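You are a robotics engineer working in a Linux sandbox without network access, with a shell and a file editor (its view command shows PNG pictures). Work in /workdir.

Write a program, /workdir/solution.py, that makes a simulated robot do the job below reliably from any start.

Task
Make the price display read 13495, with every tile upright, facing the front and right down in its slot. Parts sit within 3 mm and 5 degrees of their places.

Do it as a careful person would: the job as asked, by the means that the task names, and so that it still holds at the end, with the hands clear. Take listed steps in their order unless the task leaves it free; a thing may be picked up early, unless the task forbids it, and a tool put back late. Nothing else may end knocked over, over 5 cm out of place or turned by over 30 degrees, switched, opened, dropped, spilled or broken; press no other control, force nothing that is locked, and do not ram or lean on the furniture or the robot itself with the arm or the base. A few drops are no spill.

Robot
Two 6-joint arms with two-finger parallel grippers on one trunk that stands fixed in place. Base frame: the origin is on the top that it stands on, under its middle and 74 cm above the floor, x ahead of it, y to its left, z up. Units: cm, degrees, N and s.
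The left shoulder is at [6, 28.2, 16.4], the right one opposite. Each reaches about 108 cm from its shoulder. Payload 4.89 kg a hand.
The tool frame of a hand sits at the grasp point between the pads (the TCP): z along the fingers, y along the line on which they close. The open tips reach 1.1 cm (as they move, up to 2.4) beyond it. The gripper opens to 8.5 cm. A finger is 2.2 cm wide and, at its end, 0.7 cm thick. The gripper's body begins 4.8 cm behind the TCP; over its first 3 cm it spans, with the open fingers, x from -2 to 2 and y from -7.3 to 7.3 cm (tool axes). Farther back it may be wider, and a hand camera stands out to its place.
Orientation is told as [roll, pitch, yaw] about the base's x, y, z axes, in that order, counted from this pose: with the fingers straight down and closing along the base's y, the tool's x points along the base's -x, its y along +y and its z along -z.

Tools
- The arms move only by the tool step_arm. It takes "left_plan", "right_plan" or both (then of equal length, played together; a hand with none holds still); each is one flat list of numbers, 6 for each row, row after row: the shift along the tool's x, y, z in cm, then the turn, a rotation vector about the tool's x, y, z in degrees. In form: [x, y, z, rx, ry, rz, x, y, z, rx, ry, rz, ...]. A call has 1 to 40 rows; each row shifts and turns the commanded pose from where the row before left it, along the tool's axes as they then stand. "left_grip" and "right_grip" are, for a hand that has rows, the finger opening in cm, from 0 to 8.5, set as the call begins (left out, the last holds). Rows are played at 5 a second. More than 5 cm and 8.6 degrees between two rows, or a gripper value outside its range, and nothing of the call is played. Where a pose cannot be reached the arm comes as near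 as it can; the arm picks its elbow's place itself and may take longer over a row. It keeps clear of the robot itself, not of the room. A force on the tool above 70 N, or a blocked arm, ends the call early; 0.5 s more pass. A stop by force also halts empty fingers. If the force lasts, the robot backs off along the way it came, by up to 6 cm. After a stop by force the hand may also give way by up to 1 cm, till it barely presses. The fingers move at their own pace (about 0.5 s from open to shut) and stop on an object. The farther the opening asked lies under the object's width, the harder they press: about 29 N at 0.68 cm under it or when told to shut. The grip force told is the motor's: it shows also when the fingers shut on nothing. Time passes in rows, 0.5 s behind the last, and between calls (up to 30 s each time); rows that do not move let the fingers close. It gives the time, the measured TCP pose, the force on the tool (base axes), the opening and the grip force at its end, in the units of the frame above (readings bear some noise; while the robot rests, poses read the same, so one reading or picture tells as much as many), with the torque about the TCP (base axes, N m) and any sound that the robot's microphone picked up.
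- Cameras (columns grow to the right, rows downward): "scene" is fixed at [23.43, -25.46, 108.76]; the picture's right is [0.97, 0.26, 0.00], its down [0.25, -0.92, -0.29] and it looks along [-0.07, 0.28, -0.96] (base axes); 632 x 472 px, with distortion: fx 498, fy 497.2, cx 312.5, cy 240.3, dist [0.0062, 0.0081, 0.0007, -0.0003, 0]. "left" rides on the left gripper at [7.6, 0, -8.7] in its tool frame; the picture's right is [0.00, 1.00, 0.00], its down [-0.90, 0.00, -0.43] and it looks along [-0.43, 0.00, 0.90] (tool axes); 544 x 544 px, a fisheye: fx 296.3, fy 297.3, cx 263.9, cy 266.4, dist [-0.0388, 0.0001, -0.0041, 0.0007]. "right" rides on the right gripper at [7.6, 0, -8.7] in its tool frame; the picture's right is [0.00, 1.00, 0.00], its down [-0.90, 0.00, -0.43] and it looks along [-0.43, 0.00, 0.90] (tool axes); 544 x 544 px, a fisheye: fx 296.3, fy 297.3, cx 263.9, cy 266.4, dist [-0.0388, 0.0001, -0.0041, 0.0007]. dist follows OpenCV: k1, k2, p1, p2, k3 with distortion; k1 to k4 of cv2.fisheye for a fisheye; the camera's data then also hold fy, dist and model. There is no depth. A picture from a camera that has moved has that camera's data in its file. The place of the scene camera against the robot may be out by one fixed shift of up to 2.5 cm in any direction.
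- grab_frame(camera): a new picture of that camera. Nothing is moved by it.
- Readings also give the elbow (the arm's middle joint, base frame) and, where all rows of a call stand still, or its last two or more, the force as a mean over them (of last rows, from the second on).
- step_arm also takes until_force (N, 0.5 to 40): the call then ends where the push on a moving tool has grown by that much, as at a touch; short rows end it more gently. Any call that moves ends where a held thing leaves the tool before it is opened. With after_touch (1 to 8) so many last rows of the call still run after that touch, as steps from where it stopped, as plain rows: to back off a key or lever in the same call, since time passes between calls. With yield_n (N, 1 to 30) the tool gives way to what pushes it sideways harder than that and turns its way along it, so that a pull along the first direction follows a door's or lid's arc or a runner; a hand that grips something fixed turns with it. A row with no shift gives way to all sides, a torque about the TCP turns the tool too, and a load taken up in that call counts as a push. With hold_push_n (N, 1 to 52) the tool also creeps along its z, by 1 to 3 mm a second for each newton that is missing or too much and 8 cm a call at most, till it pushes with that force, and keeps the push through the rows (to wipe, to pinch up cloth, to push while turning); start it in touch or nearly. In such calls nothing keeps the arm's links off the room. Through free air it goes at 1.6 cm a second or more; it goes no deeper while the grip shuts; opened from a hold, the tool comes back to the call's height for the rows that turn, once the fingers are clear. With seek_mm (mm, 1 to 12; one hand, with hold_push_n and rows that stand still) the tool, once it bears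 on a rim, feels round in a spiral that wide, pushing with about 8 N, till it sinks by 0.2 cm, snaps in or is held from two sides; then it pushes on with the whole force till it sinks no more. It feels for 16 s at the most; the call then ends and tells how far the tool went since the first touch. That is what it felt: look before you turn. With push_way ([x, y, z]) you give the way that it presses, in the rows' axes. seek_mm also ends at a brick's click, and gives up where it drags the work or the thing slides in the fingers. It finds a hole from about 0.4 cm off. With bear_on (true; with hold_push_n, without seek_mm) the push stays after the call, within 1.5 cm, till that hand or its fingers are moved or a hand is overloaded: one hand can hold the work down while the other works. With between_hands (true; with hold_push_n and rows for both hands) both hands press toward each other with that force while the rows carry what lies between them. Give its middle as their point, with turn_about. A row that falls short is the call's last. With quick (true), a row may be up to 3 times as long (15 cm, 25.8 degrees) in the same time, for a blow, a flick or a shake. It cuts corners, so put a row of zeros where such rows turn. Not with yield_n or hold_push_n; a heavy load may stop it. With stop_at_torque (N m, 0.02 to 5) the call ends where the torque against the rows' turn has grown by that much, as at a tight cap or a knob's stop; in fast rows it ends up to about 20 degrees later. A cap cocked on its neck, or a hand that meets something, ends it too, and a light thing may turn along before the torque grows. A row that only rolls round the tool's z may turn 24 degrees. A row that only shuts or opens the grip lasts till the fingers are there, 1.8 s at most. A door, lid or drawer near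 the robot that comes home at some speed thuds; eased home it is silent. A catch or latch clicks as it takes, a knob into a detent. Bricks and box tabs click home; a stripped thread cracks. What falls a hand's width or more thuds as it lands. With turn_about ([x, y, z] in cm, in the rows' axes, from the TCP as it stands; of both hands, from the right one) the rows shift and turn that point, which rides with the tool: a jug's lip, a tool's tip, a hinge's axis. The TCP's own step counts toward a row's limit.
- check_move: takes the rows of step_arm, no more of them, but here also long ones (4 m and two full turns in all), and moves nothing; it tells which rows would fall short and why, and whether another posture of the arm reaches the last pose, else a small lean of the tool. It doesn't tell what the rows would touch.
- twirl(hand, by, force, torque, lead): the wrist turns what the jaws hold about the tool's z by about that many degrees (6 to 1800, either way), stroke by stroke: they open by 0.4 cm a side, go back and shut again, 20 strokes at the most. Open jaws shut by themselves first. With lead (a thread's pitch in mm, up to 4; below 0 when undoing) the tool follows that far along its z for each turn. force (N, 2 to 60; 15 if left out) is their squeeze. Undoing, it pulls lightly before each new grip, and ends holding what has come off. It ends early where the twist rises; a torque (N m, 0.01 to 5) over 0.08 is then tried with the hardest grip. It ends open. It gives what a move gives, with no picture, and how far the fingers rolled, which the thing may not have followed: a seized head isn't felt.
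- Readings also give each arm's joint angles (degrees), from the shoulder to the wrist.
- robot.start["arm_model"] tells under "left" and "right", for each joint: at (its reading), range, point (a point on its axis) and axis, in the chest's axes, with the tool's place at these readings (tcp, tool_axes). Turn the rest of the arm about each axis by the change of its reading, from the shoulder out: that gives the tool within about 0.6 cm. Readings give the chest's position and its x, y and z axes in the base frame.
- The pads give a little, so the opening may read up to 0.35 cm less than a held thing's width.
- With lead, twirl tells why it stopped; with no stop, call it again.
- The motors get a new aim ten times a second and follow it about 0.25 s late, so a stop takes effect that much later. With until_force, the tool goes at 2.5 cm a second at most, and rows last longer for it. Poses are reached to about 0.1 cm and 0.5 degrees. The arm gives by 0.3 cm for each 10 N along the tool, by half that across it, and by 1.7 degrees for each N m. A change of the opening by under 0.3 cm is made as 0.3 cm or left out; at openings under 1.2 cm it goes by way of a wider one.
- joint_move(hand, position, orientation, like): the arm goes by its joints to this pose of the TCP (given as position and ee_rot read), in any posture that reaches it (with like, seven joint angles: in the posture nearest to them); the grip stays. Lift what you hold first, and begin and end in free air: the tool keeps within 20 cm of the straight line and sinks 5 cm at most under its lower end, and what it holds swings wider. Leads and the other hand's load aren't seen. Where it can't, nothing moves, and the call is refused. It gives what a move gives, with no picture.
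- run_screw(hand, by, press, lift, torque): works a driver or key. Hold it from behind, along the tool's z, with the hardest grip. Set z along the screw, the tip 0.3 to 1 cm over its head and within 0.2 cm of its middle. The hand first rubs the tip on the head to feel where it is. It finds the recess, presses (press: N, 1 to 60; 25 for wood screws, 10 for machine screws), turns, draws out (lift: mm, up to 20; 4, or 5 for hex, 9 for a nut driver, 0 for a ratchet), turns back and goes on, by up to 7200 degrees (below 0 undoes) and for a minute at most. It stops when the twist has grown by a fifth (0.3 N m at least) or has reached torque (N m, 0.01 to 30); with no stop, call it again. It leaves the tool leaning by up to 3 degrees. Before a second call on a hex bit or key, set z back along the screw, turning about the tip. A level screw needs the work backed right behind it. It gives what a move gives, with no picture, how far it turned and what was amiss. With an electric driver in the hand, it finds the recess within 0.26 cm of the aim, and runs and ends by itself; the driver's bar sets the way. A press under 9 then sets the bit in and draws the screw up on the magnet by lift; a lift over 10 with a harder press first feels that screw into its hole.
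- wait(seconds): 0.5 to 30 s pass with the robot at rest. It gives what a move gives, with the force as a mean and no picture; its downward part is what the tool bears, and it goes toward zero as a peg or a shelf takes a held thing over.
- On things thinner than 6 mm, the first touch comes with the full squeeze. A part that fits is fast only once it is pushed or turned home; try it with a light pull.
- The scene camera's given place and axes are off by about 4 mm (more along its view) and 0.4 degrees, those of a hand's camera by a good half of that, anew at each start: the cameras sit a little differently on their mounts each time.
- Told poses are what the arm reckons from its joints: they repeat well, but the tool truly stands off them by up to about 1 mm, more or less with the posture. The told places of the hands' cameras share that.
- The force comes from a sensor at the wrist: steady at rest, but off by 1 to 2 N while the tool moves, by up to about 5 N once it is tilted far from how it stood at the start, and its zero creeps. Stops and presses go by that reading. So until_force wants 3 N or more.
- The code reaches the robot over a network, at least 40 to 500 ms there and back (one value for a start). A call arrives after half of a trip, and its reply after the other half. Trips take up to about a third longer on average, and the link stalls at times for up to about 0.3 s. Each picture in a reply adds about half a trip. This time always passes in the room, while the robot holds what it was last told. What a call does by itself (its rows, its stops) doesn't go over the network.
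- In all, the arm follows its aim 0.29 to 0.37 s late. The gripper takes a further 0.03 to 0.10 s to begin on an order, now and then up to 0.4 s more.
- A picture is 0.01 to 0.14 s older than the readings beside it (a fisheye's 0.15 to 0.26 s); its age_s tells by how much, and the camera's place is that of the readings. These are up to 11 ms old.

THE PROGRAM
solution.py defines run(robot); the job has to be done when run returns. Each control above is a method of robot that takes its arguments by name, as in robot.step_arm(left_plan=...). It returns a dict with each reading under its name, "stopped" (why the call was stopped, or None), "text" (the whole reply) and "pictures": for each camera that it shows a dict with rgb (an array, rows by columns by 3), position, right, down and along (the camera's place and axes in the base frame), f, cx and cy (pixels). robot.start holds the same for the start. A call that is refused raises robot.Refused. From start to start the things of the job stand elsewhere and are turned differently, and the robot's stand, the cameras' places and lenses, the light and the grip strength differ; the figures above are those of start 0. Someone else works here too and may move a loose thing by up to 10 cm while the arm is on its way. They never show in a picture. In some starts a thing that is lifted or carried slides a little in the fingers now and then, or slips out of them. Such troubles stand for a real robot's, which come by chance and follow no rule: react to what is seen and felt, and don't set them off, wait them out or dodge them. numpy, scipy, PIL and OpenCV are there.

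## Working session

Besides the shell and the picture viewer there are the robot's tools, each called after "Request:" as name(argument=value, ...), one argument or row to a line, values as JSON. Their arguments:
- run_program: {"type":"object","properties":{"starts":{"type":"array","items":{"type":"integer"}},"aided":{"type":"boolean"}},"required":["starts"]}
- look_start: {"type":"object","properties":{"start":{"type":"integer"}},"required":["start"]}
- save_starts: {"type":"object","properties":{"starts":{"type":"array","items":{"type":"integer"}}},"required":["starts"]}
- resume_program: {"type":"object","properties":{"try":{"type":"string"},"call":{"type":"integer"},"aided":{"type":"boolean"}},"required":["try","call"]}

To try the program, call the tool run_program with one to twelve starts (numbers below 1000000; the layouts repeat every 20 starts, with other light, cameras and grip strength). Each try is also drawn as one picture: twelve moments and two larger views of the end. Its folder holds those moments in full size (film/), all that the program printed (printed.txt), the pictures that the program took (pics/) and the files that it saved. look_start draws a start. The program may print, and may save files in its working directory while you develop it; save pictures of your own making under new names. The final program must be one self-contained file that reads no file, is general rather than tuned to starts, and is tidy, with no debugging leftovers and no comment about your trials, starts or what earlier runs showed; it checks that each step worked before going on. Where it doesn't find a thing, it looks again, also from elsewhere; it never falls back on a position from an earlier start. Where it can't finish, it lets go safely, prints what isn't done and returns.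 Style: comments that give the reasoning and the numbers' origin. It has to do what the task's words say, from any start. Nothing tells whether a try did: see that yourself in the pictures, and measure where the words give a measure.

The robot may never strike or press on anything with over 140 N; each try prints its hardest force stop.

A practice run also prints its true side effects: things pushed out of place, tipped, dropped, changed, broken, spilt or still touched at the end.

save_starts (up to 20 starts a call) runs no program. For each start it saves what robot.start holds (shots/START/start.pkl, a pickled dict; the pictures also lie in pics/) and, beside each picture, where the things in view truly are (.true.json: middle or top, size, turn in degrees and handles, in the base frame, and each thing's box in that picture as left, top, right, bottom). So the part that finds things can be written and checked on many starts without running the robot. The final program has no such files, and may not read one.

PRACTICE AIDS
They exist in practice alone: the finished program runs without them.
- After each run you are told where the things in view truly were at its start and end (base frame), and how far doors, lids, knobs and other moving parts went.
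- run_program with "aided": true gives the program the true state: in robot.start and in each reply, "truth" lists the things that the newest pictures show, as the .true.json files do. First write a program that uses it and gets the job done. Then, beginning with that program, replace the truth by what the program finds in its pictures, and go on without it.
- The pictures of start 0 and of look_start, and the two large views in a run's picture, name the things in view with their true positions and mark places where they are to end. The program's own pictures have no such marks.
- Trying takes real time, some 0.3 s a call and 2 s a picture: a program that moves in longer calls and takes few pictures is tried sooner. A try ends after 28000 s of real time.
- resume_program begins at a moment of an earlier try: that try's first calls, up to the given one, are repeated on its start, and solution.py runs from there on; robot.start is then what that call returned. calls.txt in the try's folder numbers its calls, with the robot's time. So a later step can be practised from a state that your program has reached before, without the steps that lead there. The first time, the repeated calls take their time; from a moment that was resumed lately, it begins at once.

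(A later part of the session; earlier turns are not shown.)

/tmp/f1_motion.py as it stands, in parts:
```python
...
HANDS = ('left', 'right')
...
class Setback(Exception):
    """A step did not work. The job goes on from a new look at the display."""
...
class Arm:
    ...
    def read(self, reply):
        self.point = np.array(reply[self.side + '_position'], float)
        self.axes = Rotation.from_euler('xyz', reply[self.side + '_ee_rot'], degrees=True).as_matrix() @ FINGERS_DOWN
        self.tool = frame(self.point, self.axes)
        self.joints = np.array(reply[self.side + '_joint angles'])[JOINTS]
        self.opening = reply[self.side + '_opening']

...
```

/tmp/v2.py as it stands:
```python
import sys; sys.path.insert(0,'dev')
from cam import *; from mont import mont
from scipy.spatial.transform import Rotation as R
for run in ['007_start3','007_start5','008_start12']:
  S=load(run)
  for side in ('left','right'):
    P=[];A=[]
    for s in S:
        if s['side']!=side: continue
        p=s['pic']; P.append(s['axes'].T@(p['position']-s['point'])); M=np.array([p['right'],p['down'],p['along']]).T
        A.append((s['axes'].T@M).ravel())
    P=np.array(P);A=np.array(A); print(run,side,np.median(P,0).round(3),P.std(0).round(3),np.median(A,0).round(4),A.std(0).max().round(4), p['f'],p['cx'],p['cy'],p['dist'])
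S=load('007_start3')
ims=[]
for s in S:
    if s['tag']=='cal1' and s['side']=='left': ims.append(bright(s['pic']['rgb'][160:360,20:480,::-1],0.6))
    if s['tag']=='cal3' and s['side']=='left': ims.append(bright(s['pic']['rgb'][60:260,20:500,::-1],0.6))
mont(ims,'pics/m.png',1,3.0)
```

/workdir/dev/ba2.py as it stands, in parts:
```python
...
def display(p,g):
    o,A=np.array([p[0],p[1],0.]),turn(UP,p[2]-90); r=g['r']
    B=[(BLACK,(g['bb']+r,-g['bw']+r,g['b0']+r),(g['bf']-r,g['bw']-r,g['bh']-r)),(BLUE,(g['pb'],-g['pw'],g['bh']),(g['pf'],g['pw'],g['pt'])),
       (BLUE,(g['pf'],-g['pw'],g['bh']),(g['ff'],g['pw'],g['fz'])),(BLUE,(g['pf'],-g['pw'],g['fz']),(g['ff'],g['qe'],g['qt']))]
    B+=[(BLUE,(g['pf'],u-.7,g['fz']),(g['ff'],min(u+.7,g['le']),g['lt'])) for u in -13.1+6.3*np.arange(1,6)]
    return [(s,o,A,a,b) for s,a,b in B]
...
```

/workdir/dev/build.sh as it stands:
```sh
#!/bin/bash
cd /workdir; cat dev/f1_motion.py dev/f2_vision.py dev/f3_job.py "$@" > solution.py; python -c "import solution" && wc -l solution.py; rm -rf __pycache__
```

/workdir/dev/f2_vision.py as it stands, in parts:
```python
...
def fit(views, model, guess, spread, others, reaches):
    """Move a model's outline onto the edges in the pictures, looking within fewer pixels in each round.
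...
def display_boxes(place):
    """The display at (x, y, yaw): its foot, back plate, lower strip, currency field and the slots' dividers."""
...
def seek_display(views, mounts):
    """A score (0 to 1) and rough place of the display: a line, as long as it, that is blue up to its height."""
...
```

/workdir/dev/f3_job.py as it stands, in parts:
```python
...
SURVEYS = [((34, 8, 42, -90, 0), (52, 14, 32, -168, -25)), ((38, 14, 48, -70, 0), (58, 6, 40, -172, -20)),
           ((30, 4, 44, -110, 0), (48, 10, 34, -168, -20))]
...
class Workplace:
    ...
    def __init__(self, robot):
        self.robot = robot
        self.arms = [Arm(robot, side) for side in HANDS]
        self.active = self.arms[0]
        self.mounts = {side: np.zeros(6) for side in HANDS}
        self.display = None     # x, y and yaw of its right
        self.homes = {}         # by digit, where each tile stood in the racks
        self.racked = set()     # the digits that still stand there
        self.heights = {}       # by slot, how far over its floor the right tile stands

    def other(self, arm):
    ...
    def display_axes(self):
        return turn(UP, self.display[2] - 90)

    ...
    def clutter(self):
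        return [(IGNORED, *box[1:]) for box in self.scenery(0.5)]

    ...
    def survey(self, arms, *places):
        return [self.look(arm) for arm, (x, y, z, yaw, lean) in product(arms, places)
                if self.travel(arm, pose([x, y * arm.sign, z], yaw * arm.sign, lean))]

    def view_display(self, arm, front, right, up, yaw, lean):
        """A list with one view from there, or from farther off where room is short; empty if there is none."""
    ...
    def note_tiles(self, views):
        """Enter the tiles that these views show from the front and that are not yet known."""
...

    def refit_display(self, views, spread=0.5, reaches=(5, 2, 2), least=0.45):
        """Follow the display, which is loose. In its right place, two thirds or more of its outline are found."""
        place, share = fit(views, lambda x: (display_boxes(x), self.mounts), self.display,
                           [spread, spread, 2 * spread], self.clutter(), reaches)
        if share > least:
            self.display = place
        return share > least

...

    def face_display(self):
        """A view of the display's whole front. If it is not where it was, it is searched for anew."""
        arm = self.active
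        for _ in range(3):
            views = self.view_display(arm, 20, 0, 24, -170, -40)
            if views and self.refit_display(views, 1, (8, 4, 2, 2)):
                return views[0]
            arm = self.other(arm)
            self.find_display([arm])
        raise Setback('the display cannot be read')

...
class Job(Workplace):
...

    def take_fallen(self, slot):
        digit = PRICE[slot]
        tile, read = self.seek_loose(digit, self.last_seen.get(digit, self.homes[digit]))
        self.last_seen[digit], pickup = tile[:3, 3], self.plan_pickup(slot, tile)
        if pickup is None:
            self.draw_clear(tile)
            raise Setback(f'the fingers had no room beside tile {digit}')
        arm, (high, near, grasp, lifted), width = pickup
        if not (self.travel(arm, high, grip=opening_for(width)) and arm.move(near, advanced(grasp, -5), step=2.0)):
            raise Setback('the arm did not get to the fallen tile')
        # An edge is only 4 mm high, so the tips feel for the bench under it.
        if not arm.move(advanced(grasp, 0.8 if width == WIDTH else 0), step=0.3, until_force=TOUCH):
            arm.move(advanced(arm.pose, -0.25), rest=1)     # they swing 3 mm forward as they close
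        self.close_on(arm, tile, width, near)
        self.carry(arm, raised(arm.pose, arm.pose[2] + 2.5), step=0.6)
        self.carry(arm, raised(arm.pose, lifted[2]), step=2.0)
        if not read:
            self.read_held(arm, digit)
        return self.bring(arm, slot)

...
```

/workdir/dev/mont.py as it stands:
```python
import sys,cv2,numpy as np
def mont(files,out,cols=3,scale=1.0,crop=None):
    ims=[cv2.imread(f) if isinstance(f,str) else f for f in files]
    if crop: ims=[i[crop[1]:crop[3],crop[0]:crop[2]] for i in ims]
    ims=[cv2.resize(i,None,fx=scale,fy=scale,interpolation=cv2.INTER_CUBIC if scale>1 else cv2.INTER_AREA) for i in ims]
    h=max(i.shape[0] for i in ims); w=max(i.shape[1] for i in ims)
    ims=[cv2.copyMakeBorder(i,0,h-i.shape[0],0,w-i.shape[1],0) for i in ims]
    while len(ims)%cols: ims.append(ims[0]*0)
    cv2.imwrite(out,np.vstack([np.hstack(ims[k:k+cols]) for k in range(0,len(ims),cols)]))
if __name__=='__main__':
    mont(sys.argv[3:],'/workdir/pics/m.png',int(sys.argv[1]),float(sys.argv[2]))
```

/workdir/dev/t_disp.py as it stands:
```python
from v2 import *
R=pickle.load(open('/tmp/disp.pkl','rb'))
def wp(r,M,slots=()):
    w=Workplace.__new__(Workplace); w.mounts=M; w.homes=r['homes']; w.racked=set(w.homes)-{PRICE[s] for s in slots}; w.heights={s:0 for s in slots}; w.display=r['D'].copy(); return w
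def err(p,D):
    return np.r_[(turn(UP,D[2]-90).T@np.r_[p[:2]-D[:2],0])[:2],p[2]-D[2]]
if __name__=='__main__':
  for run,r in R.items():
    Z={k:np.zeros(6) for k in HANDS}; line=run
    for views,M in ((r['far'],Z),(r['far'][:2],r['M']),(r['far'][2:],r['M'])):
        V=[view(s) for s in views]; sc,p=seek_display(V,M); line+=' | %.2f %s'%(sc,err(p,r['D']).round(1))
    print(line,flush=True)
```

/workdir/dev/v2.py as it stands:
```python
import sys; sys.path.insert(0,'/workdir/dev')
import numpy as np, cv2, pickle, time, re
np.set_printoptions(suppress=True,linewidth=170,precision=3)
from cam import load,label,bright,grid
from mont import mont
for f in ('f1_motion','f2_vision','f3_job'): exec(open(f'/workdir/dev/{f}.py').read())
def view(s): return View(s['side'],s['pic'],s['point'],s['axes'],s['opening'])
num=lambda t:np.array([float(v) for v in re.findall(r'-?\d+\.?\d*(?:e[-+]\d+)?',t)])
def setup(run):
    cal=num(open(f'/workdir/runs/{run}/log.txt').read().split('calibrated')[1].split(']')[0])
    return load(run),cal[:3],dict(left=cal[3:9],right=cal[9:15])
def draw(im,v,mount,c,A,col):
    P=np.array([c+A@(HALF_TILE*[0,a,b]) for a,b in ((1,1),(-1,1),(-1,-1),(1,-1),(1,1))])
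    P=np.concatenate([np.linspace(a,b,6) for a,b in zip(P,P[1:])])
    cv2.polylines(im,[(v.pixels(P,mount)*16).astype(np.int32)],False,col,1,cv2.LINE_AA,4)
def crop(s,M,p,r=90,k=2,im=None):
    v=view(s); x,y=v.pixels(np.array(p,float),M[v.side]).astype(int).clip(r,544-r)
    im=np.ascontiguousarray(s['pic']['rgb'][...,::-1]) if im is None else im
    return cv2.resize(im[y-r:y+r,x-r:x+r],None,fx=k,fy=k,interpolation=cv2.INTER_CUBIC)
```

```bash
cd /workdir/dev; cp f3_job.py /tmp/f3_before_slides.py; python - <<'EOF'
s=open('f3_job.py').read()
a=s.index("    def refit_display(self"); b=s.index("    def face_display(self")
new='''    def refit_display(self, views, spread=0.5, reaches=(5, 2, 2), slack=0, least=0.45):
        """Follow the display, which is loose. In its right place, two thirds or more of its outline are found.

        Only its ends tell where it is lengthwise, so the fit starts anew every 1.5 cm within that slack.
        """
        def model(x):
            return display_boxes(x), dict(zip(HANDS, x[3:].reshape(2, 6)))

        mounts, spreads = [self.mounts[side] for side in HANDS], [spread, spread, 2 * spread] + [self.mount_doubt] * 12
        places = [self.display + slide * self.display_axes()[:, 1] for slide in np.arange(-slack, slack + 1, 1.5)]
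        fits = [fit(views, model, np.hstack([place, *mounts]), spreads, self.clutter(), reaches) for place in places]
        x, share = max(fits, key=lambda fitted: fitted[1])
        if share > least:
            self.display, self.mounts = x[:3], model(x)[1]
        return share > least

    def find_display(self, arms):
        """Search the whole bench for the display. Gives the views that it took."""
        views = []
        for places in SURVEYS:
            views += self.survey(arms, *places)
            if not self.homes:
                self.note_tiles(views)
            score, place = seek_display(views, self.mounts) if len(views) > 1 else (0, None)
            if score > 0.2:
                self.display = place
                # Blue things behind it can draw that line out by some 6 cm.
                if self.refit_display(views, 3, (8, 4, 4), slack=6):
                    return views
        raise Setback('the display is not to be seen')

    def calibrate(self):
        """Fit the display's place and both mounts to views from all round it.

        A slot forgives about 2 mm, and the cameras sit off their told places by as much.
        """
        far = self.find_display(self.arms)
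        around = (8, 0, 21, -170, -10), (6, -4, 21, -90, 0), (8, 0, 23, 0, 0), (6, 4, 21, 90, 0)
        near = [view for arm, place in product(self.arms[::-1], around) for view in self.view_display(arm, *place)]
        if not self.refit_display(far + near, 1, (8, 4, 2, 2), slack=3, least=0.6):
            raise Setback('the pictures of the display do not agree')
        self.mount_doubt = 1e-4
        self.homes, self.racked = {}, set()     # with the mounts known, the tiles' places are good to 1 mm, not 1 cm
        self.note_tiles(far)

'''
s=s[:a]+new+s[b:]
s=s.replace("if views and self.refit_display(views, 1, (8, 4, 2, 2)):","if views and self.refit_display(views):")
s=s.replace("""        self.mounts = {side: np.zeros(6) for side in HANDS}
""","""        self.mounts = {side: np.zeros(6) for side in HANDS}
        self.mount_doubt = 0.25     # cm and degrees by which the mounts may yet be off
""")
s=s.replace("""        self.display = None     # x, y and yaw of its right
        self.homes = {}         # by digit, where each tile stood in the racks
        self.racked = set()     # the digits that still stand there
        self.heights = {}       # by slot, how far over its floor the right tile stands
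""","""        self.display = None         # x, y and yaw of its right
        self.homes = {}             # by digit, where each tile stood in the racks
        self.racked = set()         # the digits that still stand there
        self.heights = {}           # by slot, how far over its floor the right tile stands
""")
open('f3_job.py','w').write(s)
EOF
cat > t_disp4.py <<'EOF'
from t_disp import *
import t_disp, v2, sys
part=int(sys.argv[1])
LOG=[]; _fit=v2.fit
def spy(*a): r=_fit(*a); LOG.append(r); return r
v2.fit=spy
def rep(D):
    x,sh=max(LOG,key=lambda f:f[1]); wrong=max([f[1] for f in LOG if abs(err(f[0],D)[1])>1]+[0]); LOG.clear()
    return ' | %.2f/%.2f (%5.2f %5.2f %5.2f)'%(sh,wrong,*err(x,D))
for run,r in list(R.items())[part::2]:
    line=run[:3]+run[9:].rjust(4); t=time.time()
    w=wp(r,{k:np.zeros(6) for k in HANDS}); w.mount_doubt=0.25
    far=[view(s) for s in r['far']]; near=[view(s) for s in r['near']]
    w.display=seek_display(far,w.mounts)[1]
    w.refit_display(far,3,(8,4,4),slack=6); line+=rep(r['D'])
    w.refit_display(far+near,1,(8,4,2,2),slack=3,least=0.6); line+=rep(r['D'])
    line+=' dM %.2f %.2f'%tuple(max(np.abs(w.mounts[k]-r['M'][k])[sl].max() for k in HANDS) for sl in (slice(0,3),slice(3,6)))
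    print(line,'%.0fs'%(time.time()-t),flush=True)
EOF
export OMP_NUM_THREADS=1; (python t_disp4.py 0 > /tmp/a0 & python t_disp4.py 1 > /tmp/a1; wait); sort /tmp/a0 /tmp/a1
```

```text
010  13 | 0.81/0.70 (-0.03  0.01 -0.08) | 0.86/0.71 (-0.00  0.00 -0.00) dM 0.01 0.02 6s
010  15 | 0.77/0.67 ( 0.03 -0.06 -0.08) | 0.85/0.72 (-0.00 -0.00  0.02) dM 0.01 0.02 9s
010  17 | 0.83/0.68 ( 0.04 -0.01 -0.10) | 0.87/0.72 (-0.00 -0.00 -0.01) dM 0.02 0.03 8s
010  18 | 0.81/0.68 (-0.01 -0.01 -0.27) | 0.88/0.76 ( 0.01 -0.00 -0.00) dM 0.02 0.03 8s
010  19 | 0.83/0.71 (-0.01  0.01 -0.04) | 0.88/0.73 (-0.00  0.00  0.00) dM 0.01 0.01 7s
010  20 | 0.92/0.72 (-0.02 -0.01  0.00) | 0.87/0.73 (-0.00  0.00  0.00) dM 0.01 0.01 7s
010  21 | 0.79/0.61 (-0.03  0.03  0.10) | 0.83/0.70 (-0.00  0.00  0.00) dM 0.00 0.01 7s
010  22 | 0.77/0.63 ( 0.02  0.03 -0.09) | 0.89/0.74 (-0.00  0.01 -0.02) dM 0.01 0.02 7s
010  25 | 0.82/0.71 (-0.03 -0.02 -0.07) | 0.81/0.67 ( 0.00  0.00 -0.00) dM 0.01 0.01 8s
010  26 | 0.89/0.73 ( 0.04  0.02 -0.24) | 0.88/0.75 ( 0.00  0.01 -0.04) dM 0.01 0.05 8s
010  29 | 0.90/0.78 (-0.01  0.07 -0.25) | 0.89/0.75 ( 0.00 -0.00 -0.01) dM 0.00 0.02 7s
010  31 | 0.81/0.61 ( 0.03  0.02 -0.19) | 0.86/0.74 ( 0.00 -0.01 -0.01) dM 0.01 0.01 11s
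013   1 | 0.81/0.63 ( 0.03  0.03 -0.11) | 0.88/0.75 (-0.00 -0.00 -0.00) dM 0.01 0.01 14s
013   2 | 0.82/0.67 ( 0.03 -0.03 -0.06) | 0.87/0.75 ( 0.00  0.01 -0.04) dM 0.01 0.04 9s
013   3 | 0.85/0.73 ( 0.06  0.03 -0.19) | 0.88/0.73 ( 0.00 -0.01  0.03) dM 0.01 0.04 10s
013   5 | 0.87/0.72 (-0.03  0.02 -0.29) | 0.85/0.75 ( 0.00 -0.00 -0.05) dM 0.02 0.05 10s
013   6 | 0.87/0.73 (-0.05  0.00 -0.09) | 0.82/0.70 (-0.00 -0.01  0.03) dM 0.01 0.04 9s
013   7 | 0.83/0.63 (-0.03  0.01 -0.05) | 0.83/0.69 (-0.01  0.01 -0.02) dM 0.01 0.03 10s
013   9 | 0.90/0.71 (-0.03 -0.03  0.08) | 0.88/0.74 ( 0.00  0.00 -0.01) dM 0.01 0.01 10s
013  10 | 0.88/0.75 (-0.02  0.02  0.15) | 0.89/0.74 ( 0.00  0.00 -0.01) dM 0.01 0.02 8s
014   3 | 0.88/0.69 (-0.03  0.04  0.11) | 0.89/0.72 (-0.00 -0.01  0.01) dM 0.01 0.02 11s
014   4 | 0.85/0.62 (-0.04  0.05 -0.18) | 0.86/0.68 (-0.00  0.01 -0.01) dM 0.01 0.02 9s
014   8 | 0.79/0.66 ( 0.02  0.03 -0.07) | 0.88/0.75 (-0.00  0.00 -0.02) dM 0.01 0.03 9s
014   9 | 0.92/0.73 ( 0.02 -0.00  0.11) | 0.91/0.76 (-0.01  0.00 -0.01) dM 0.01 0.02 9s
014  10 | 0.87/0.74 ( 0.01  0.02  0.09) | 0.87/0.70 ( 0.00 -0.00 -0.00) dM 0.01 0.03 11s
014  11 | 0.83/0.60 (-0.06 -0.02  0.04) | 0.90/0.75 ( 0.00 -0.00  0.00) dM 0.00 0.00 9s
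014  12 | 0.83/0.70 ( 0.02  0.02 -0.35) | 0.84/0.69 ( 0.00  0.01 -0.04) dM 0.01 0.04 12s
014  16 | 0.87/0.78 ( 0.00 -0.04 -0.21) | 0.88/0.76 ( 0.00  0.01 -0.01) dM 0.01 0.01 11s
015 100 | 0.90/0.69 ( 0.00  0.08 -0.13) | 0.90/0.75 ( 0.00 -0.00  0.01) dM 0.01 0.02 8s
015 101 | 0.79/0.64 ( 0.04  0.01 -0.11) | 0.89/0.77 (-0.00  0.00 -0.01) dM 0.01 0.02 10s
015 102 | 0.77/0.58 ( 0.02  0.02 -0.15) | 0.88/0.75 ( 0.00 -0.00 -0.00) dM 0.00 0.01 9s
015 103 | 0.87/0.69 ( 0.04  0.03 -0.00) | 0.89/0.73 (-0.00 -0.00 -0.00) dM 0.01 0.01 9s
015 104 | 0.90/0.65 (-0.02 -0.04  0.18) | 0.87/0.72 ( 0.00 -0.00 -0.02) dM 0.01 0.02 8s
015 105 | 0.86/0.71 (-0.09  0.00 -0.26) | 0.81/0.71 ( 0.00  0.02 -0.06) dM 0.02 0.06 9s
015 106 | 0.90/0.75 ( 0.00 -0.02 -0.13) | 0.91/0.78 (-0.01  0.01 -0.02) dM 0.01 0.02 10s
015 107 | 0.83/0.66 (-0.05  0.04 -0.21) | 0.82/0.70 (-0.00  0.01 -0.02) dM 0.00 0.03 12s
015 108 | 0.77/0.61 (-0.07  0.05 -0.15) | 0.85/0.70 (-0.00  0.00 -0.02) dM 0.01 0.01 8s
015 109 | 0.87/0.70 ( 0.01  0.13 -0.26) | 0.89/0.77 (-0.00  0.00 -0.03) dM 0.01 0.04 8s
016  40 | 0.89/0.73 (-0.00  0.01 -0.06) | 0.87/0.74 (-0.00 -0.00  0.01) dM 0.01 0.01 7s
016  41 | 0.82/0.71 ( 0.03  0.09 -0.23) | 0.85/0.73 (-0.00  0.00 -0.01) dM 0.00 0.02 9s
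016  42 | 0.78/0.64 (-0.01  0.01 -0.07) | 0.86/0.73 (-0.00  0.00 -0.02) dM 0.01 0.01 8s
016  43 | 0.84/0.69 ( 0.05  0.02  0.02) | 0.87/0.75 ( 0.00  0.01 -0.03) dM 0.01 0.03 8s
016  44 | 0.87/0.66 ( 0.05 -0.03  0.10) | 0.88/0.73 ( 0.00  0.01 -0.02) dM 0.01 0.02 8s
016  45 | 0.85/0.70 (-0.00  0.02 -0.16) | 0.83/0.70 (-0.00 -0.01  0.01) dM 0.01 0.01 9s
016  46 | 0.87/0.74 (-0.04 -0.02 -0.01) | 0.89/0.72 (-0.01 -0.00  0.01) dM 0.01 0.02 9s
016  47 | 0.81/0.66 (-0.09  0.03 -0.24) | 0.83/0.68 (-0.00  0.01 -0.02) dM 0.02 0.03 9s
020  48 | 0.80/0.62 (-0.06 -0.03 -0.00) | 0.89/0.73 (-0.00 -0.01 -0.00) dM 0.01 0.01 9s
020  49 | 0.89/0.75 (-0.00  0.06 -0.08) | 0.91/0.80 ( 0.00  0.00 -0.01) dM 0.01 0.03 7s
020  50 | 0.85/0.67 ( 0.04 -0.03  0.09) | 0.89/0.73 ( 0.04  0.02  0.03) dM 0.03 0.07 9s
020  51 | 0.81/0.63 (-0.03 -0.05 -0.04) | 0.89/0.72 ( 0.00 -0.01  0.01) dM 0.01 0.01 9s
020  52 | 0.84/0.70 ( 0.05  0.03 -0.26) | 0.87/0.72 ( 0.00 -0.01  0.01) dM 0.01 0.01 10s
020  53 | 0.85/0.68 (-0.11  0.15 -0.32) | 0.80/0.71 ( 0.00 -0.00  0.01) dM 0.01 0.01 8s
020  54 | 0.83/0.67 ( 0.10  0.01 -0.26) | 0.77/0.69 (-0.01 -0.00 -0.01) dM 0.02 0.02 8s
020  55 | 0.79/0.68 ( 0.02 -0.08 -0.05) | 0.84/0.72 (-0.00 -0.00 -0.01) dM 0.01 0.01 8s
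```

```bash
cd /workdir; sed -i 's/(8, 4, 2, 2), slack=3, least=0.6)/(8, 4, 2, 2), least=0.6)/' dev/f3_job.py; for s in 51 52; do echo == $s; grep -n "^found\|=== pickup\|take_fallen\|SETBACK\|close_on.*op [0-9]" runs/020_start$s/log.txt | grep -v "op 0.[34]" | cut -c1-185 | sed 's/move //; s/take_fallen//' | head -44; done; sed -n 1,237p dev/f1_motion.py | grep -n "def move" -A45
```

```text
== 51
91:SETBACK the tile slipped out of the fingers
98:SETBACK tile 4 does not stand in its rack
111:found 4 [[0.16, 0.02, 0.99], [0.16, 0.99, -0.05], [-0.97, 0.16, 0.16], [31.29, 4.63, 1.02]]
113:=== pickup left [33.1  4.4  2.6 -9.   9.2 -2.7] 5.7
114:left  [34.54  4.61 24.   -9.04  9.16 -2.67] -> [34.48  4.68 23.94] [-2.6, 9.0, -9.5] F [0.2, -0.2, 0.0] op 6.92 t 324.2   
115:left  [33.88  4.53  7.55 -9.04  9.16 -2.67] -> [33.81  4.58  7.58] [-2.5, 9.1, -9.5] F [0.0, 0.0, 0.3] op 6.92 t 326.8   
116:left  [32.93  4.41  1.83 -9.04  9.16 -2.67] -> [33.13  4.45  3.31] [-2.5, 9.0, -9.5] F [0.1, 0.1, 1.0] op 6.92 t 331.0 stopped in row 18 (left hand): the force  
117:left  [33.21  4.45  3.54 -9.04  9.16 -2.67] -> [33.15  4.45  3.48] [-2.5, 9.1, -9.5] F [0.3, -0.3, -0.2] op 6.92 t 332.2   
118:left close_on [33.21  4.45  3.54 -9.04  9.16 -2.67] -> [33.15  4.44  3.47] [-2.5, 9.1, -9.5] F [0.3, -0.4, -0.3] op 4.72 t 333.9   
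119:left close_on [34.54  4.61 11.49 -9.04  9.16 -2.67] -> [34.48  4.64 11.52] [-2.5, 9.1, -9.5] F [0.0, 0.3, -0.4] op 7.32 t 337.1   
120:SETBACK the fingers did not close on the tile
134:found 4 [[0.16, 0.01, 0.99], [0.16, 0.99, -0.04], [-0.97, 0.16, 0.16], [31.26, 4.63, 0.97]]
135:=== pickup left [33.   4.4  2.6 -9.   9.1 -2.3] 5.7
136:left  [34.48  4.54 24.   -8.98  9.1  -2.26] -> [34.52  4.56 24.05] [-2.2, 8.9, -9.5] F [0.5, -0.3, 0.1] op 6.92 t 373.7   
137:left  [33.83  4.49  7.5  -8.98  9.1  -2.26] -> [33.85  4.49  7.52] [-2.1, 8.9, -9.5] F [-0.1, -0.1, 0.4] op 6.92 t 376.3   
138:left  [32.89  4.41  1.78 -8.98  9.1  -2.26] -> [33.18  4.4   3.23] [-2.1, 8.7, -9.5] F [-0.2, -0.3, 1.8] op 6.92 t 380.4 stopped in row 18 (left hand): the force  
139:left  [33.17  4.43  3.49 -8.98  9.1  -2.26] -> [33.17  4.44  3.49] [-2.1, 8.9, -9.5] F [-0.1, -0.3, 0.1] op 6.92 t 381.6   
140:left close_on [33.17  4.43  3.49 -8.98  9.1  -2.26] -> [33.17  4.44  3.49] [-2.1, 8.9, -9.5] F [0.0, -0.5, -0.1] op 4.72 t 383.3   
141:left close_on [34.48  4.54 11.45 -8.98  9.1  -2.26] -> [34.45  4.56 11.52] [-2.2, 8.9, -9.6] F [-0.3, -0.1, -0.3] op 7.32 t 386.5   
142:SETBACK the fingers did not close on the tile
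198:found 4 [[0.17, 0.02, 0.99], [0.16, 0.99, -0.04], [-0.97, 0.16, 0.16], [31.32, 4.66, 1.06]]
200:=== pickup left [33.1  4.4  2.7 -9.1  9.4 -2.5] 5.7
201:left  [34.6   4.59 24.   -9.09  9.36 -2.48] -> [34.57  4.67 23.96] [-2.5, 9.4, -9.3] F [0.1, -0.1, 0.7] op 6.92 t 511.3   
202:left  [33.93  4.52  7.58 -9.09  9.36 -2.48] -> [33.95  4.59  7.63] [-2.5, 9.4, -9.8] F [0.2, -0.3, 0.5] op 6.92 t 513.9   
203:left  [32.96  4.43  1.86 -9.09  9.36 -2.48] -> [33.24  4.52  3.24] [-2.5, 9.2, -9.8] F [-0.3, -0.3, 1.2] op 6.92 t 518.1 stopped in row 18 (left hand): the force  
204:left  [33.23  4.46  3.5  -9.09  9.36 -2.48] -> [33.26  4.53  3.49] [-2.5, 9.4, -9.8] F [0.0, -0.1, 0.0] op 6.92 t 519.4   
205:left close_on [33.23  4.46  3.5  -9.09  9.36 -2.48] -> [33.26  4.54  3.49] [-2.5, 9.4, -9.8] F [-0.3, 0.1, 0.4] op 4.72 t 521.0   
206:left close_on [34.6   4.59 11.52 -9.09  9.36 -2.48] -> [34.57  4.62 11.5 ] [-2.5, 9.4, -9.8] F [-0.3, -0.5, -0.3] op 7.32 t 524.2   
207:SETBACK the fingers did not close on the tile
219:found 4 [[0.17, 0.01, 0.99], [0.16, 0.99, -0.04], [-0.97, 0.16, 0.16], [31.28, 4.65, 0.94]]
220:=== pickup left [33.   4.4  2.5 -9.1  9.4 -2.2] 5.7
221:left  [34.56  4.54 24.   -9.06  9.43 -2.24] -> [34.5   4.5  23.96] [-2.2, 9.5, -9.4] F [0.2, -0.5, 0.3] op 6.92 t 560.4   
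222:left  [33.89  4.49  7.46 -9.06  9.43 -2.24] -> [33.91  4.43  7.5 ] [-2.2, 9.5, -9.4] F [0.2, -0.3, 0.0] op 6.92 t 563.0   
223:left  [32.91  4.42  1.74 -9.06  9.43 -2.24] -> [33.18  4.36  3.25] [-2.2, 9.4, -9.4] F [0.3, 0.0, 1.3] op 6.92 t 567.1 stopped in row 17 (left hand): the force  
224:left  [33.21  4.44  3.49 -9.06  9.43 -2.24] -> [33.2   4.35  3.43] [-2.2, 9.5, -9.4] F [0.5, 0.0, 0.1] op 6.92 t 568.4   
225:left close_on [33.21  4.44  3.49 -9.06  9.43 -2.24] -> [33.19  4.35  3.43] [-2.2, 9.5, -9.4] F [-0.1, 0.0, 0.0] op 4.72 t 570.0   
226:left close_on [34.56  4.54 11.4  -9.06  9.43 -2.24] -> [34.57  4.51 11.35] [-2.2, 9.5, -9.5] F [-0.2, -0.3, -0.3] op 7.32 t 573.2   
227:SETBACK the fingers did not close on the tile
== 52
38:SETBACK the tile slipped out of the fingers
45:SETBACK tile 1 does not stand in its rack
59:found 1 [[0.31, -0.08, 0.95], [-0.9, 0.31, 0.32], [-0.32, -0.95, 0.03], [28.16, -12.01, 1.16]]
60:=== pickup left [ 28.6 -12.7   3.1  70.9 -13.3  18.6] 5.7
61:left  [ 30.61 -15.52  24.    70.94 -13.31  18.6 ] -> [ 30.56 -15.47  24.01] [19.1, -12.9, 66.3] F [0.1, -1.0, 0.9] op 6.93 t 160.3   
62:left  [ 29.73 -14.25   7.76  70.94 -13.31  18.6 ] -> [ 29.74 -14.25   7.75] [19.0, -12.6, 66.7] F [-0.2, -0.1, 1.0] op 6.93 t 162.9   
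63:left  [ 28.47 -12.4    2.41  70.94 -13.31  18.6 ] -> [ 28.59 -12.59   3.01] [18.9, -12.6, 66.7] F [-0.6, -1.2, 2.2] op 6.93 t 167.6 stopped in row 20 (left hand): the
64:left  [ 28.66 -12.68   3.23  70.94 -13.31  18.6 ] -> [ 28.73 -12.68   3.23] [19.0, -12.6, 66.7] F [-0.6, -1.2, -0.1] op 6.93 t 168.7   
65:left close_on [ 28.66 -12.68   3.23  70.94 -13.31  18.6 ] -> [ 28.61 -12.66   3.17] [19.0, -12.4, 66.8] F [-0.6, -0.4, 0.7] op 4.83 t 170.3 stopped in row 3 (left hand): the hel
66:left close_on [ 30.61 -15.52  11.45  70.94 -13.31  18.6 ] -> [ 30.51 -15.45  11.4 ] [18.9, -12.4, 66.8] F [-0.2, -0.5, 1.2] op 7.35 t 173.4   
67:SETBACK the fingers did not close on the tile
84:found 1 [[0.31, -0.1, 0.95], [-0.9, 0.3, 0.33], [-0.31, -0.95, 0.01], [27.97, -11.99, 1.15]]
86:=== pickup right [ 28.6 -12.2   2.9  71.8   0.4  19. ] 5.7
87:right  [ 31.35 -13.03  24.    71.76   0.4   19.  ] -> [ 31.47 -13.05  23.93] [19.0, 0.5, 71.7] F [1.3, 0.6, -0.2] op 6.93 t 223.9   
88:right  [ 30.11 -12.64   7.64  71.76   0.4   19.  ] -> [ 30.12 -12.62   7.56] [19.1, 0.5, 71.7] F [1.0, 0.2, -0.3] op 6.93 t 226.6   
89:right  [ 28.3  -12.09   2.15  71.76   0.4   19.  ] -> [ 28.61 -12.19   2.86] [19.0, 0.5, 71.6] F [0.5, 0.4, 1.1] op 6.93 t 231.2 stopped in row 20 (right hand): the f
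90:right  [ 28.62 -12.19   3.12  71.76   0.4   19.  ] -> [ 28.73 -12.19   3.07] [19.0, 0.5, 71.7] F [0.3, 0.4, 0.2] op 6.93 t 232.3   
91:right close_on [ 28.62 -12.19   3.12  71.76   0.4   19.  ] -> [ 28.7  -12.18   3.07] [19.0, 0.5, 72.0] F [1.3, 0.2, -0.2] op 4.71 t 233.8   
92:right close_on [ 31.35 -13.03  11.42  71.76   0.4   19.  ] -> [ 31.46 -13.03  11.47] [19.0, 0.4, 72.0] F [0.5, 0.2, -0.3] op 7.32 t 237.0   
93:SETBACK the fingers did not close on the tile
193:found 1 [[0.31, -0.08, 0.95], [-0.91, 0.26, 0.32], [-0.27, -0.96, 0.0], [27.88, -12.0, 1.11]]
194:=== pickup right [ 28.5 -12.2   2.9  74.    0.3  18.7] 5.7
195:right  [ 31.24 -12.91  24.    74.     0.26  18.66] -> [ 31.24 -12.99  24.05] [18.4, 0.3, 74.3] F [1.2, 0.0, -0.2] op 6.93 t 439.7   
196:right  [ 30.   -12.58   7.61  74.     0.26  18.66] -> [ 29.99 -12.6    7.59] [18.5, 0.4, 73.9] F [0.7, -0.4, -0.2] op 6.93 t 442.2   
197:right  [ 28.21 -12.09   2.12  74.     0.26  18.66] -> [ 28.46 -12.1    2.81] [18.4, 0.4, 73.9] F [1.0, 0.8, 1.0] op 6.93 t 446.8 stopped in row 20 (right hand): the 
198:right  [ 28.51 -12.17   3.05  74.     0.26  18.66] -> [ 28.57 -12.1    3.  ] [18.5, 0.4, 73.9] F [1.1, 0.3, -0.7] op 6.93 t 447.9   
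199:right close_on [ 28.51 -12.17   3.05  74.     0.26  18.66] -> [ 28.58 -12.11   3.02] [18.6, 0.0, 73.9] F [1.4, -0.1, -0.6] op 5.67 t 450.1   
200:right  [ 28.51 -12.17   5.55  74.     0.26  18.66] -> [ 28.56 -12.12   5.54] [18.7, 0.0, 73.9] F [0.9, -0.2, -0.4] op 5.67 t 451.8   
201:right  [ 28.51 -12.17  26.    74.     0.26  18.66] -> [ 28.52 -12.18  25.96] [18.7, 0.0, 73.9] F [0.8, -0.1, -0.9] op 5.67 t 454.7   
205:SETBACK the tile slipped out of the fingers
217:found 1 [[0.0, 0.0, 1.0], [-0.49, 0.87, 0.0], [-0.87, -0.49, 0.0], [33.67, -8.17, 0.2]]
218:=== pickup right [33.7 -8.2  2.1 29.1  0.   0. ] 5.7
219:right  [33.67 -8.17 24.   29.13  0.    0.  ] -> [33.67 -8.2  23.99] [-0.4, 0.0, 29.1] F [0.2, 0.1, 0.1] op 6.93 t 494.0   
220:right  [33.67 -8.17  7.06 29.13  0.    0.  ] -> [33.67 -8.14  7.05] [0.0, 0.0, 29.2] F [0.4, 0.0, 0.1] op 6.93 t 496.5   
221:right  [33.67 -8.17  1.26 29.13  0.    0.  ] -> [33.67 -8.13  1.64] [0.0, 0.0, 29.2] F [0.0, 0.0, 0.9] op 6.93 t 501.2 stopped in row 20 (right hand): the forc  
222:right  [33.67 -8.17  1.89 29.13  0.    0.  ] -> [33.67 -8.14  1.85] [0.0, 0.0, 29.2] F [-0.2, -0.4, -0.3] op 6.93 t 502.4   
223:right close_on [33.67 -8.17  1.89 29.13  0.    0.  ] -> [33.66 -8.14  1.97] [0.0, 0.0, 29.2] F [-0.1, -0.7, 3.3] op 5.67 t 503.9   
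224:right  [33.67 -8.17  4.39 29.13  0.    0.  ] -> [33.6  -8.15  4.42] [0.0, -0.1, 29.2] F [0.1, 0.2, -0.3] op 5.67 t 505.6   
225:right  [33.67 -8.17 26.   29.13  0.    0.  ] -> [33.63 -8.16 13.02] [0.0, -0.1, 29.2] F [0.1, 0.2, -0.1] op 4.71 t 507.1 stopped in row 5 (right hand): the held   
228:SETBACK the tile slipped out of the fingers
206:    def move(self, *way, step=4.0, grip=None, rest=0, **limits):
207-        """Go through these poses, by step cm a row, then stand for rest rows. False if the arm ended elsewhere."""
208-        # A row may turn by 8.6 degrees, so an aim that is turned off the pose is set right by a row of its own.
209-        poses = [self.pose] if np.linalg.norm(self.aim[1] - axes_of(self.pose)) > 0.015 else []
210-        poses += along_way(self.pose, way, step, 7.9) + [way[-1]] * rest
211-        fingers = {} if grip is None else {self.side + '_grip': float(grip)}
212-        for first in range(0, len(poses), 40):
213-            part = poses[first:first + 40]
214-            reply = self.robot.step_arm(**self.rows(part), **fingers, **limits)
215-            self.read(reply)
216-            if reply['stopped'] or np.linalg.norm(self.point - part[-1][:3]) > 0.5:
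217-                self.note_stop(part)
218-                return False
219-            self.pose = part[-1]
220-            point, axes = self.pose[:3], axes_of(self.pose)
221-            if not limits and self.point[2] > 19:
222-                # In free air the arm stands at its aim. Going half way to the readings takes out what a stop has
223-                # left unknown of the aim, and little of their noise comes in.
224-                error = Rotation.from_matrix(axes.T @ self.axes).as_rotvec()
225-                point, axes = (point + self.point) / 2, axes @ Rotation.from_rotvec(error / 2).as_matrix()
226-            self.aim = point, axes
227-        return True
228-
229-    def note_stop(self, way):
230-        """The aim stays where the call was stopped: at the nearest place of its way, or off it at the readings."""
231-        self.pose = min([self.pose] + along_way(self.pose, way, 0.02, 0.5),
232-                        key=lambda p: np.linalg.norm(p[:3] - self.point) + np.linalg.norm(axes_of(p) - self.axes))
233-        self.aim = self.pose[:3], axes_of(self.pose)
234-        if np.linalg.norm(self.pose[:3] - self.point) > 0.5:
235-            self.pose, self.aim = pose(self.point, *self.pose[3:]), (self.point, self.axes)
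236-
237-
```

```bash
cd /workdir/dev; cat > t_look.py <<'EOF'
from v2 import *
rows=[]
for run,p,k in (('020_start49',[24.26,13.1,0.2],-1),('020_start51',[31.28,4.65,1],-1),('020_start52',[28,-12,1.1],0)):
    S,D,M=setup(run); idx=[i for i,s in enumerate(S) if s['tag']=='lost']
    sel=idx[-4:] if k<0 else idx[:4]
    rows.append(np.hstack([crop(S[i],M,p,r=80,k=2) for i in sel]))
    print(run,D,[(t['name'],t['centre'],t['yaw'],t['tilt']) for t in S[sel[0]]['truth'] if np.linalg.norm(np.array(t['centre'])-p)<2])
cv2.imwrite('../pics/m.png',np.vstack(rows))
EOF
python t_look.py
```

```text
020_start49 [15.31  7.08 94.39] [('digit five tile', [24.2, 13.1, 0.2], 10.0, 90)]
020_start51 [22.06 16.55 93.45] [('digit four tile', [31.3, 4.6, 1.1], 81.0, 81)]
020_start52 [26.22  7.14 75.06] [('digit one tile', [28.1, -12.0, 1.1], 161.0, 90)]
```

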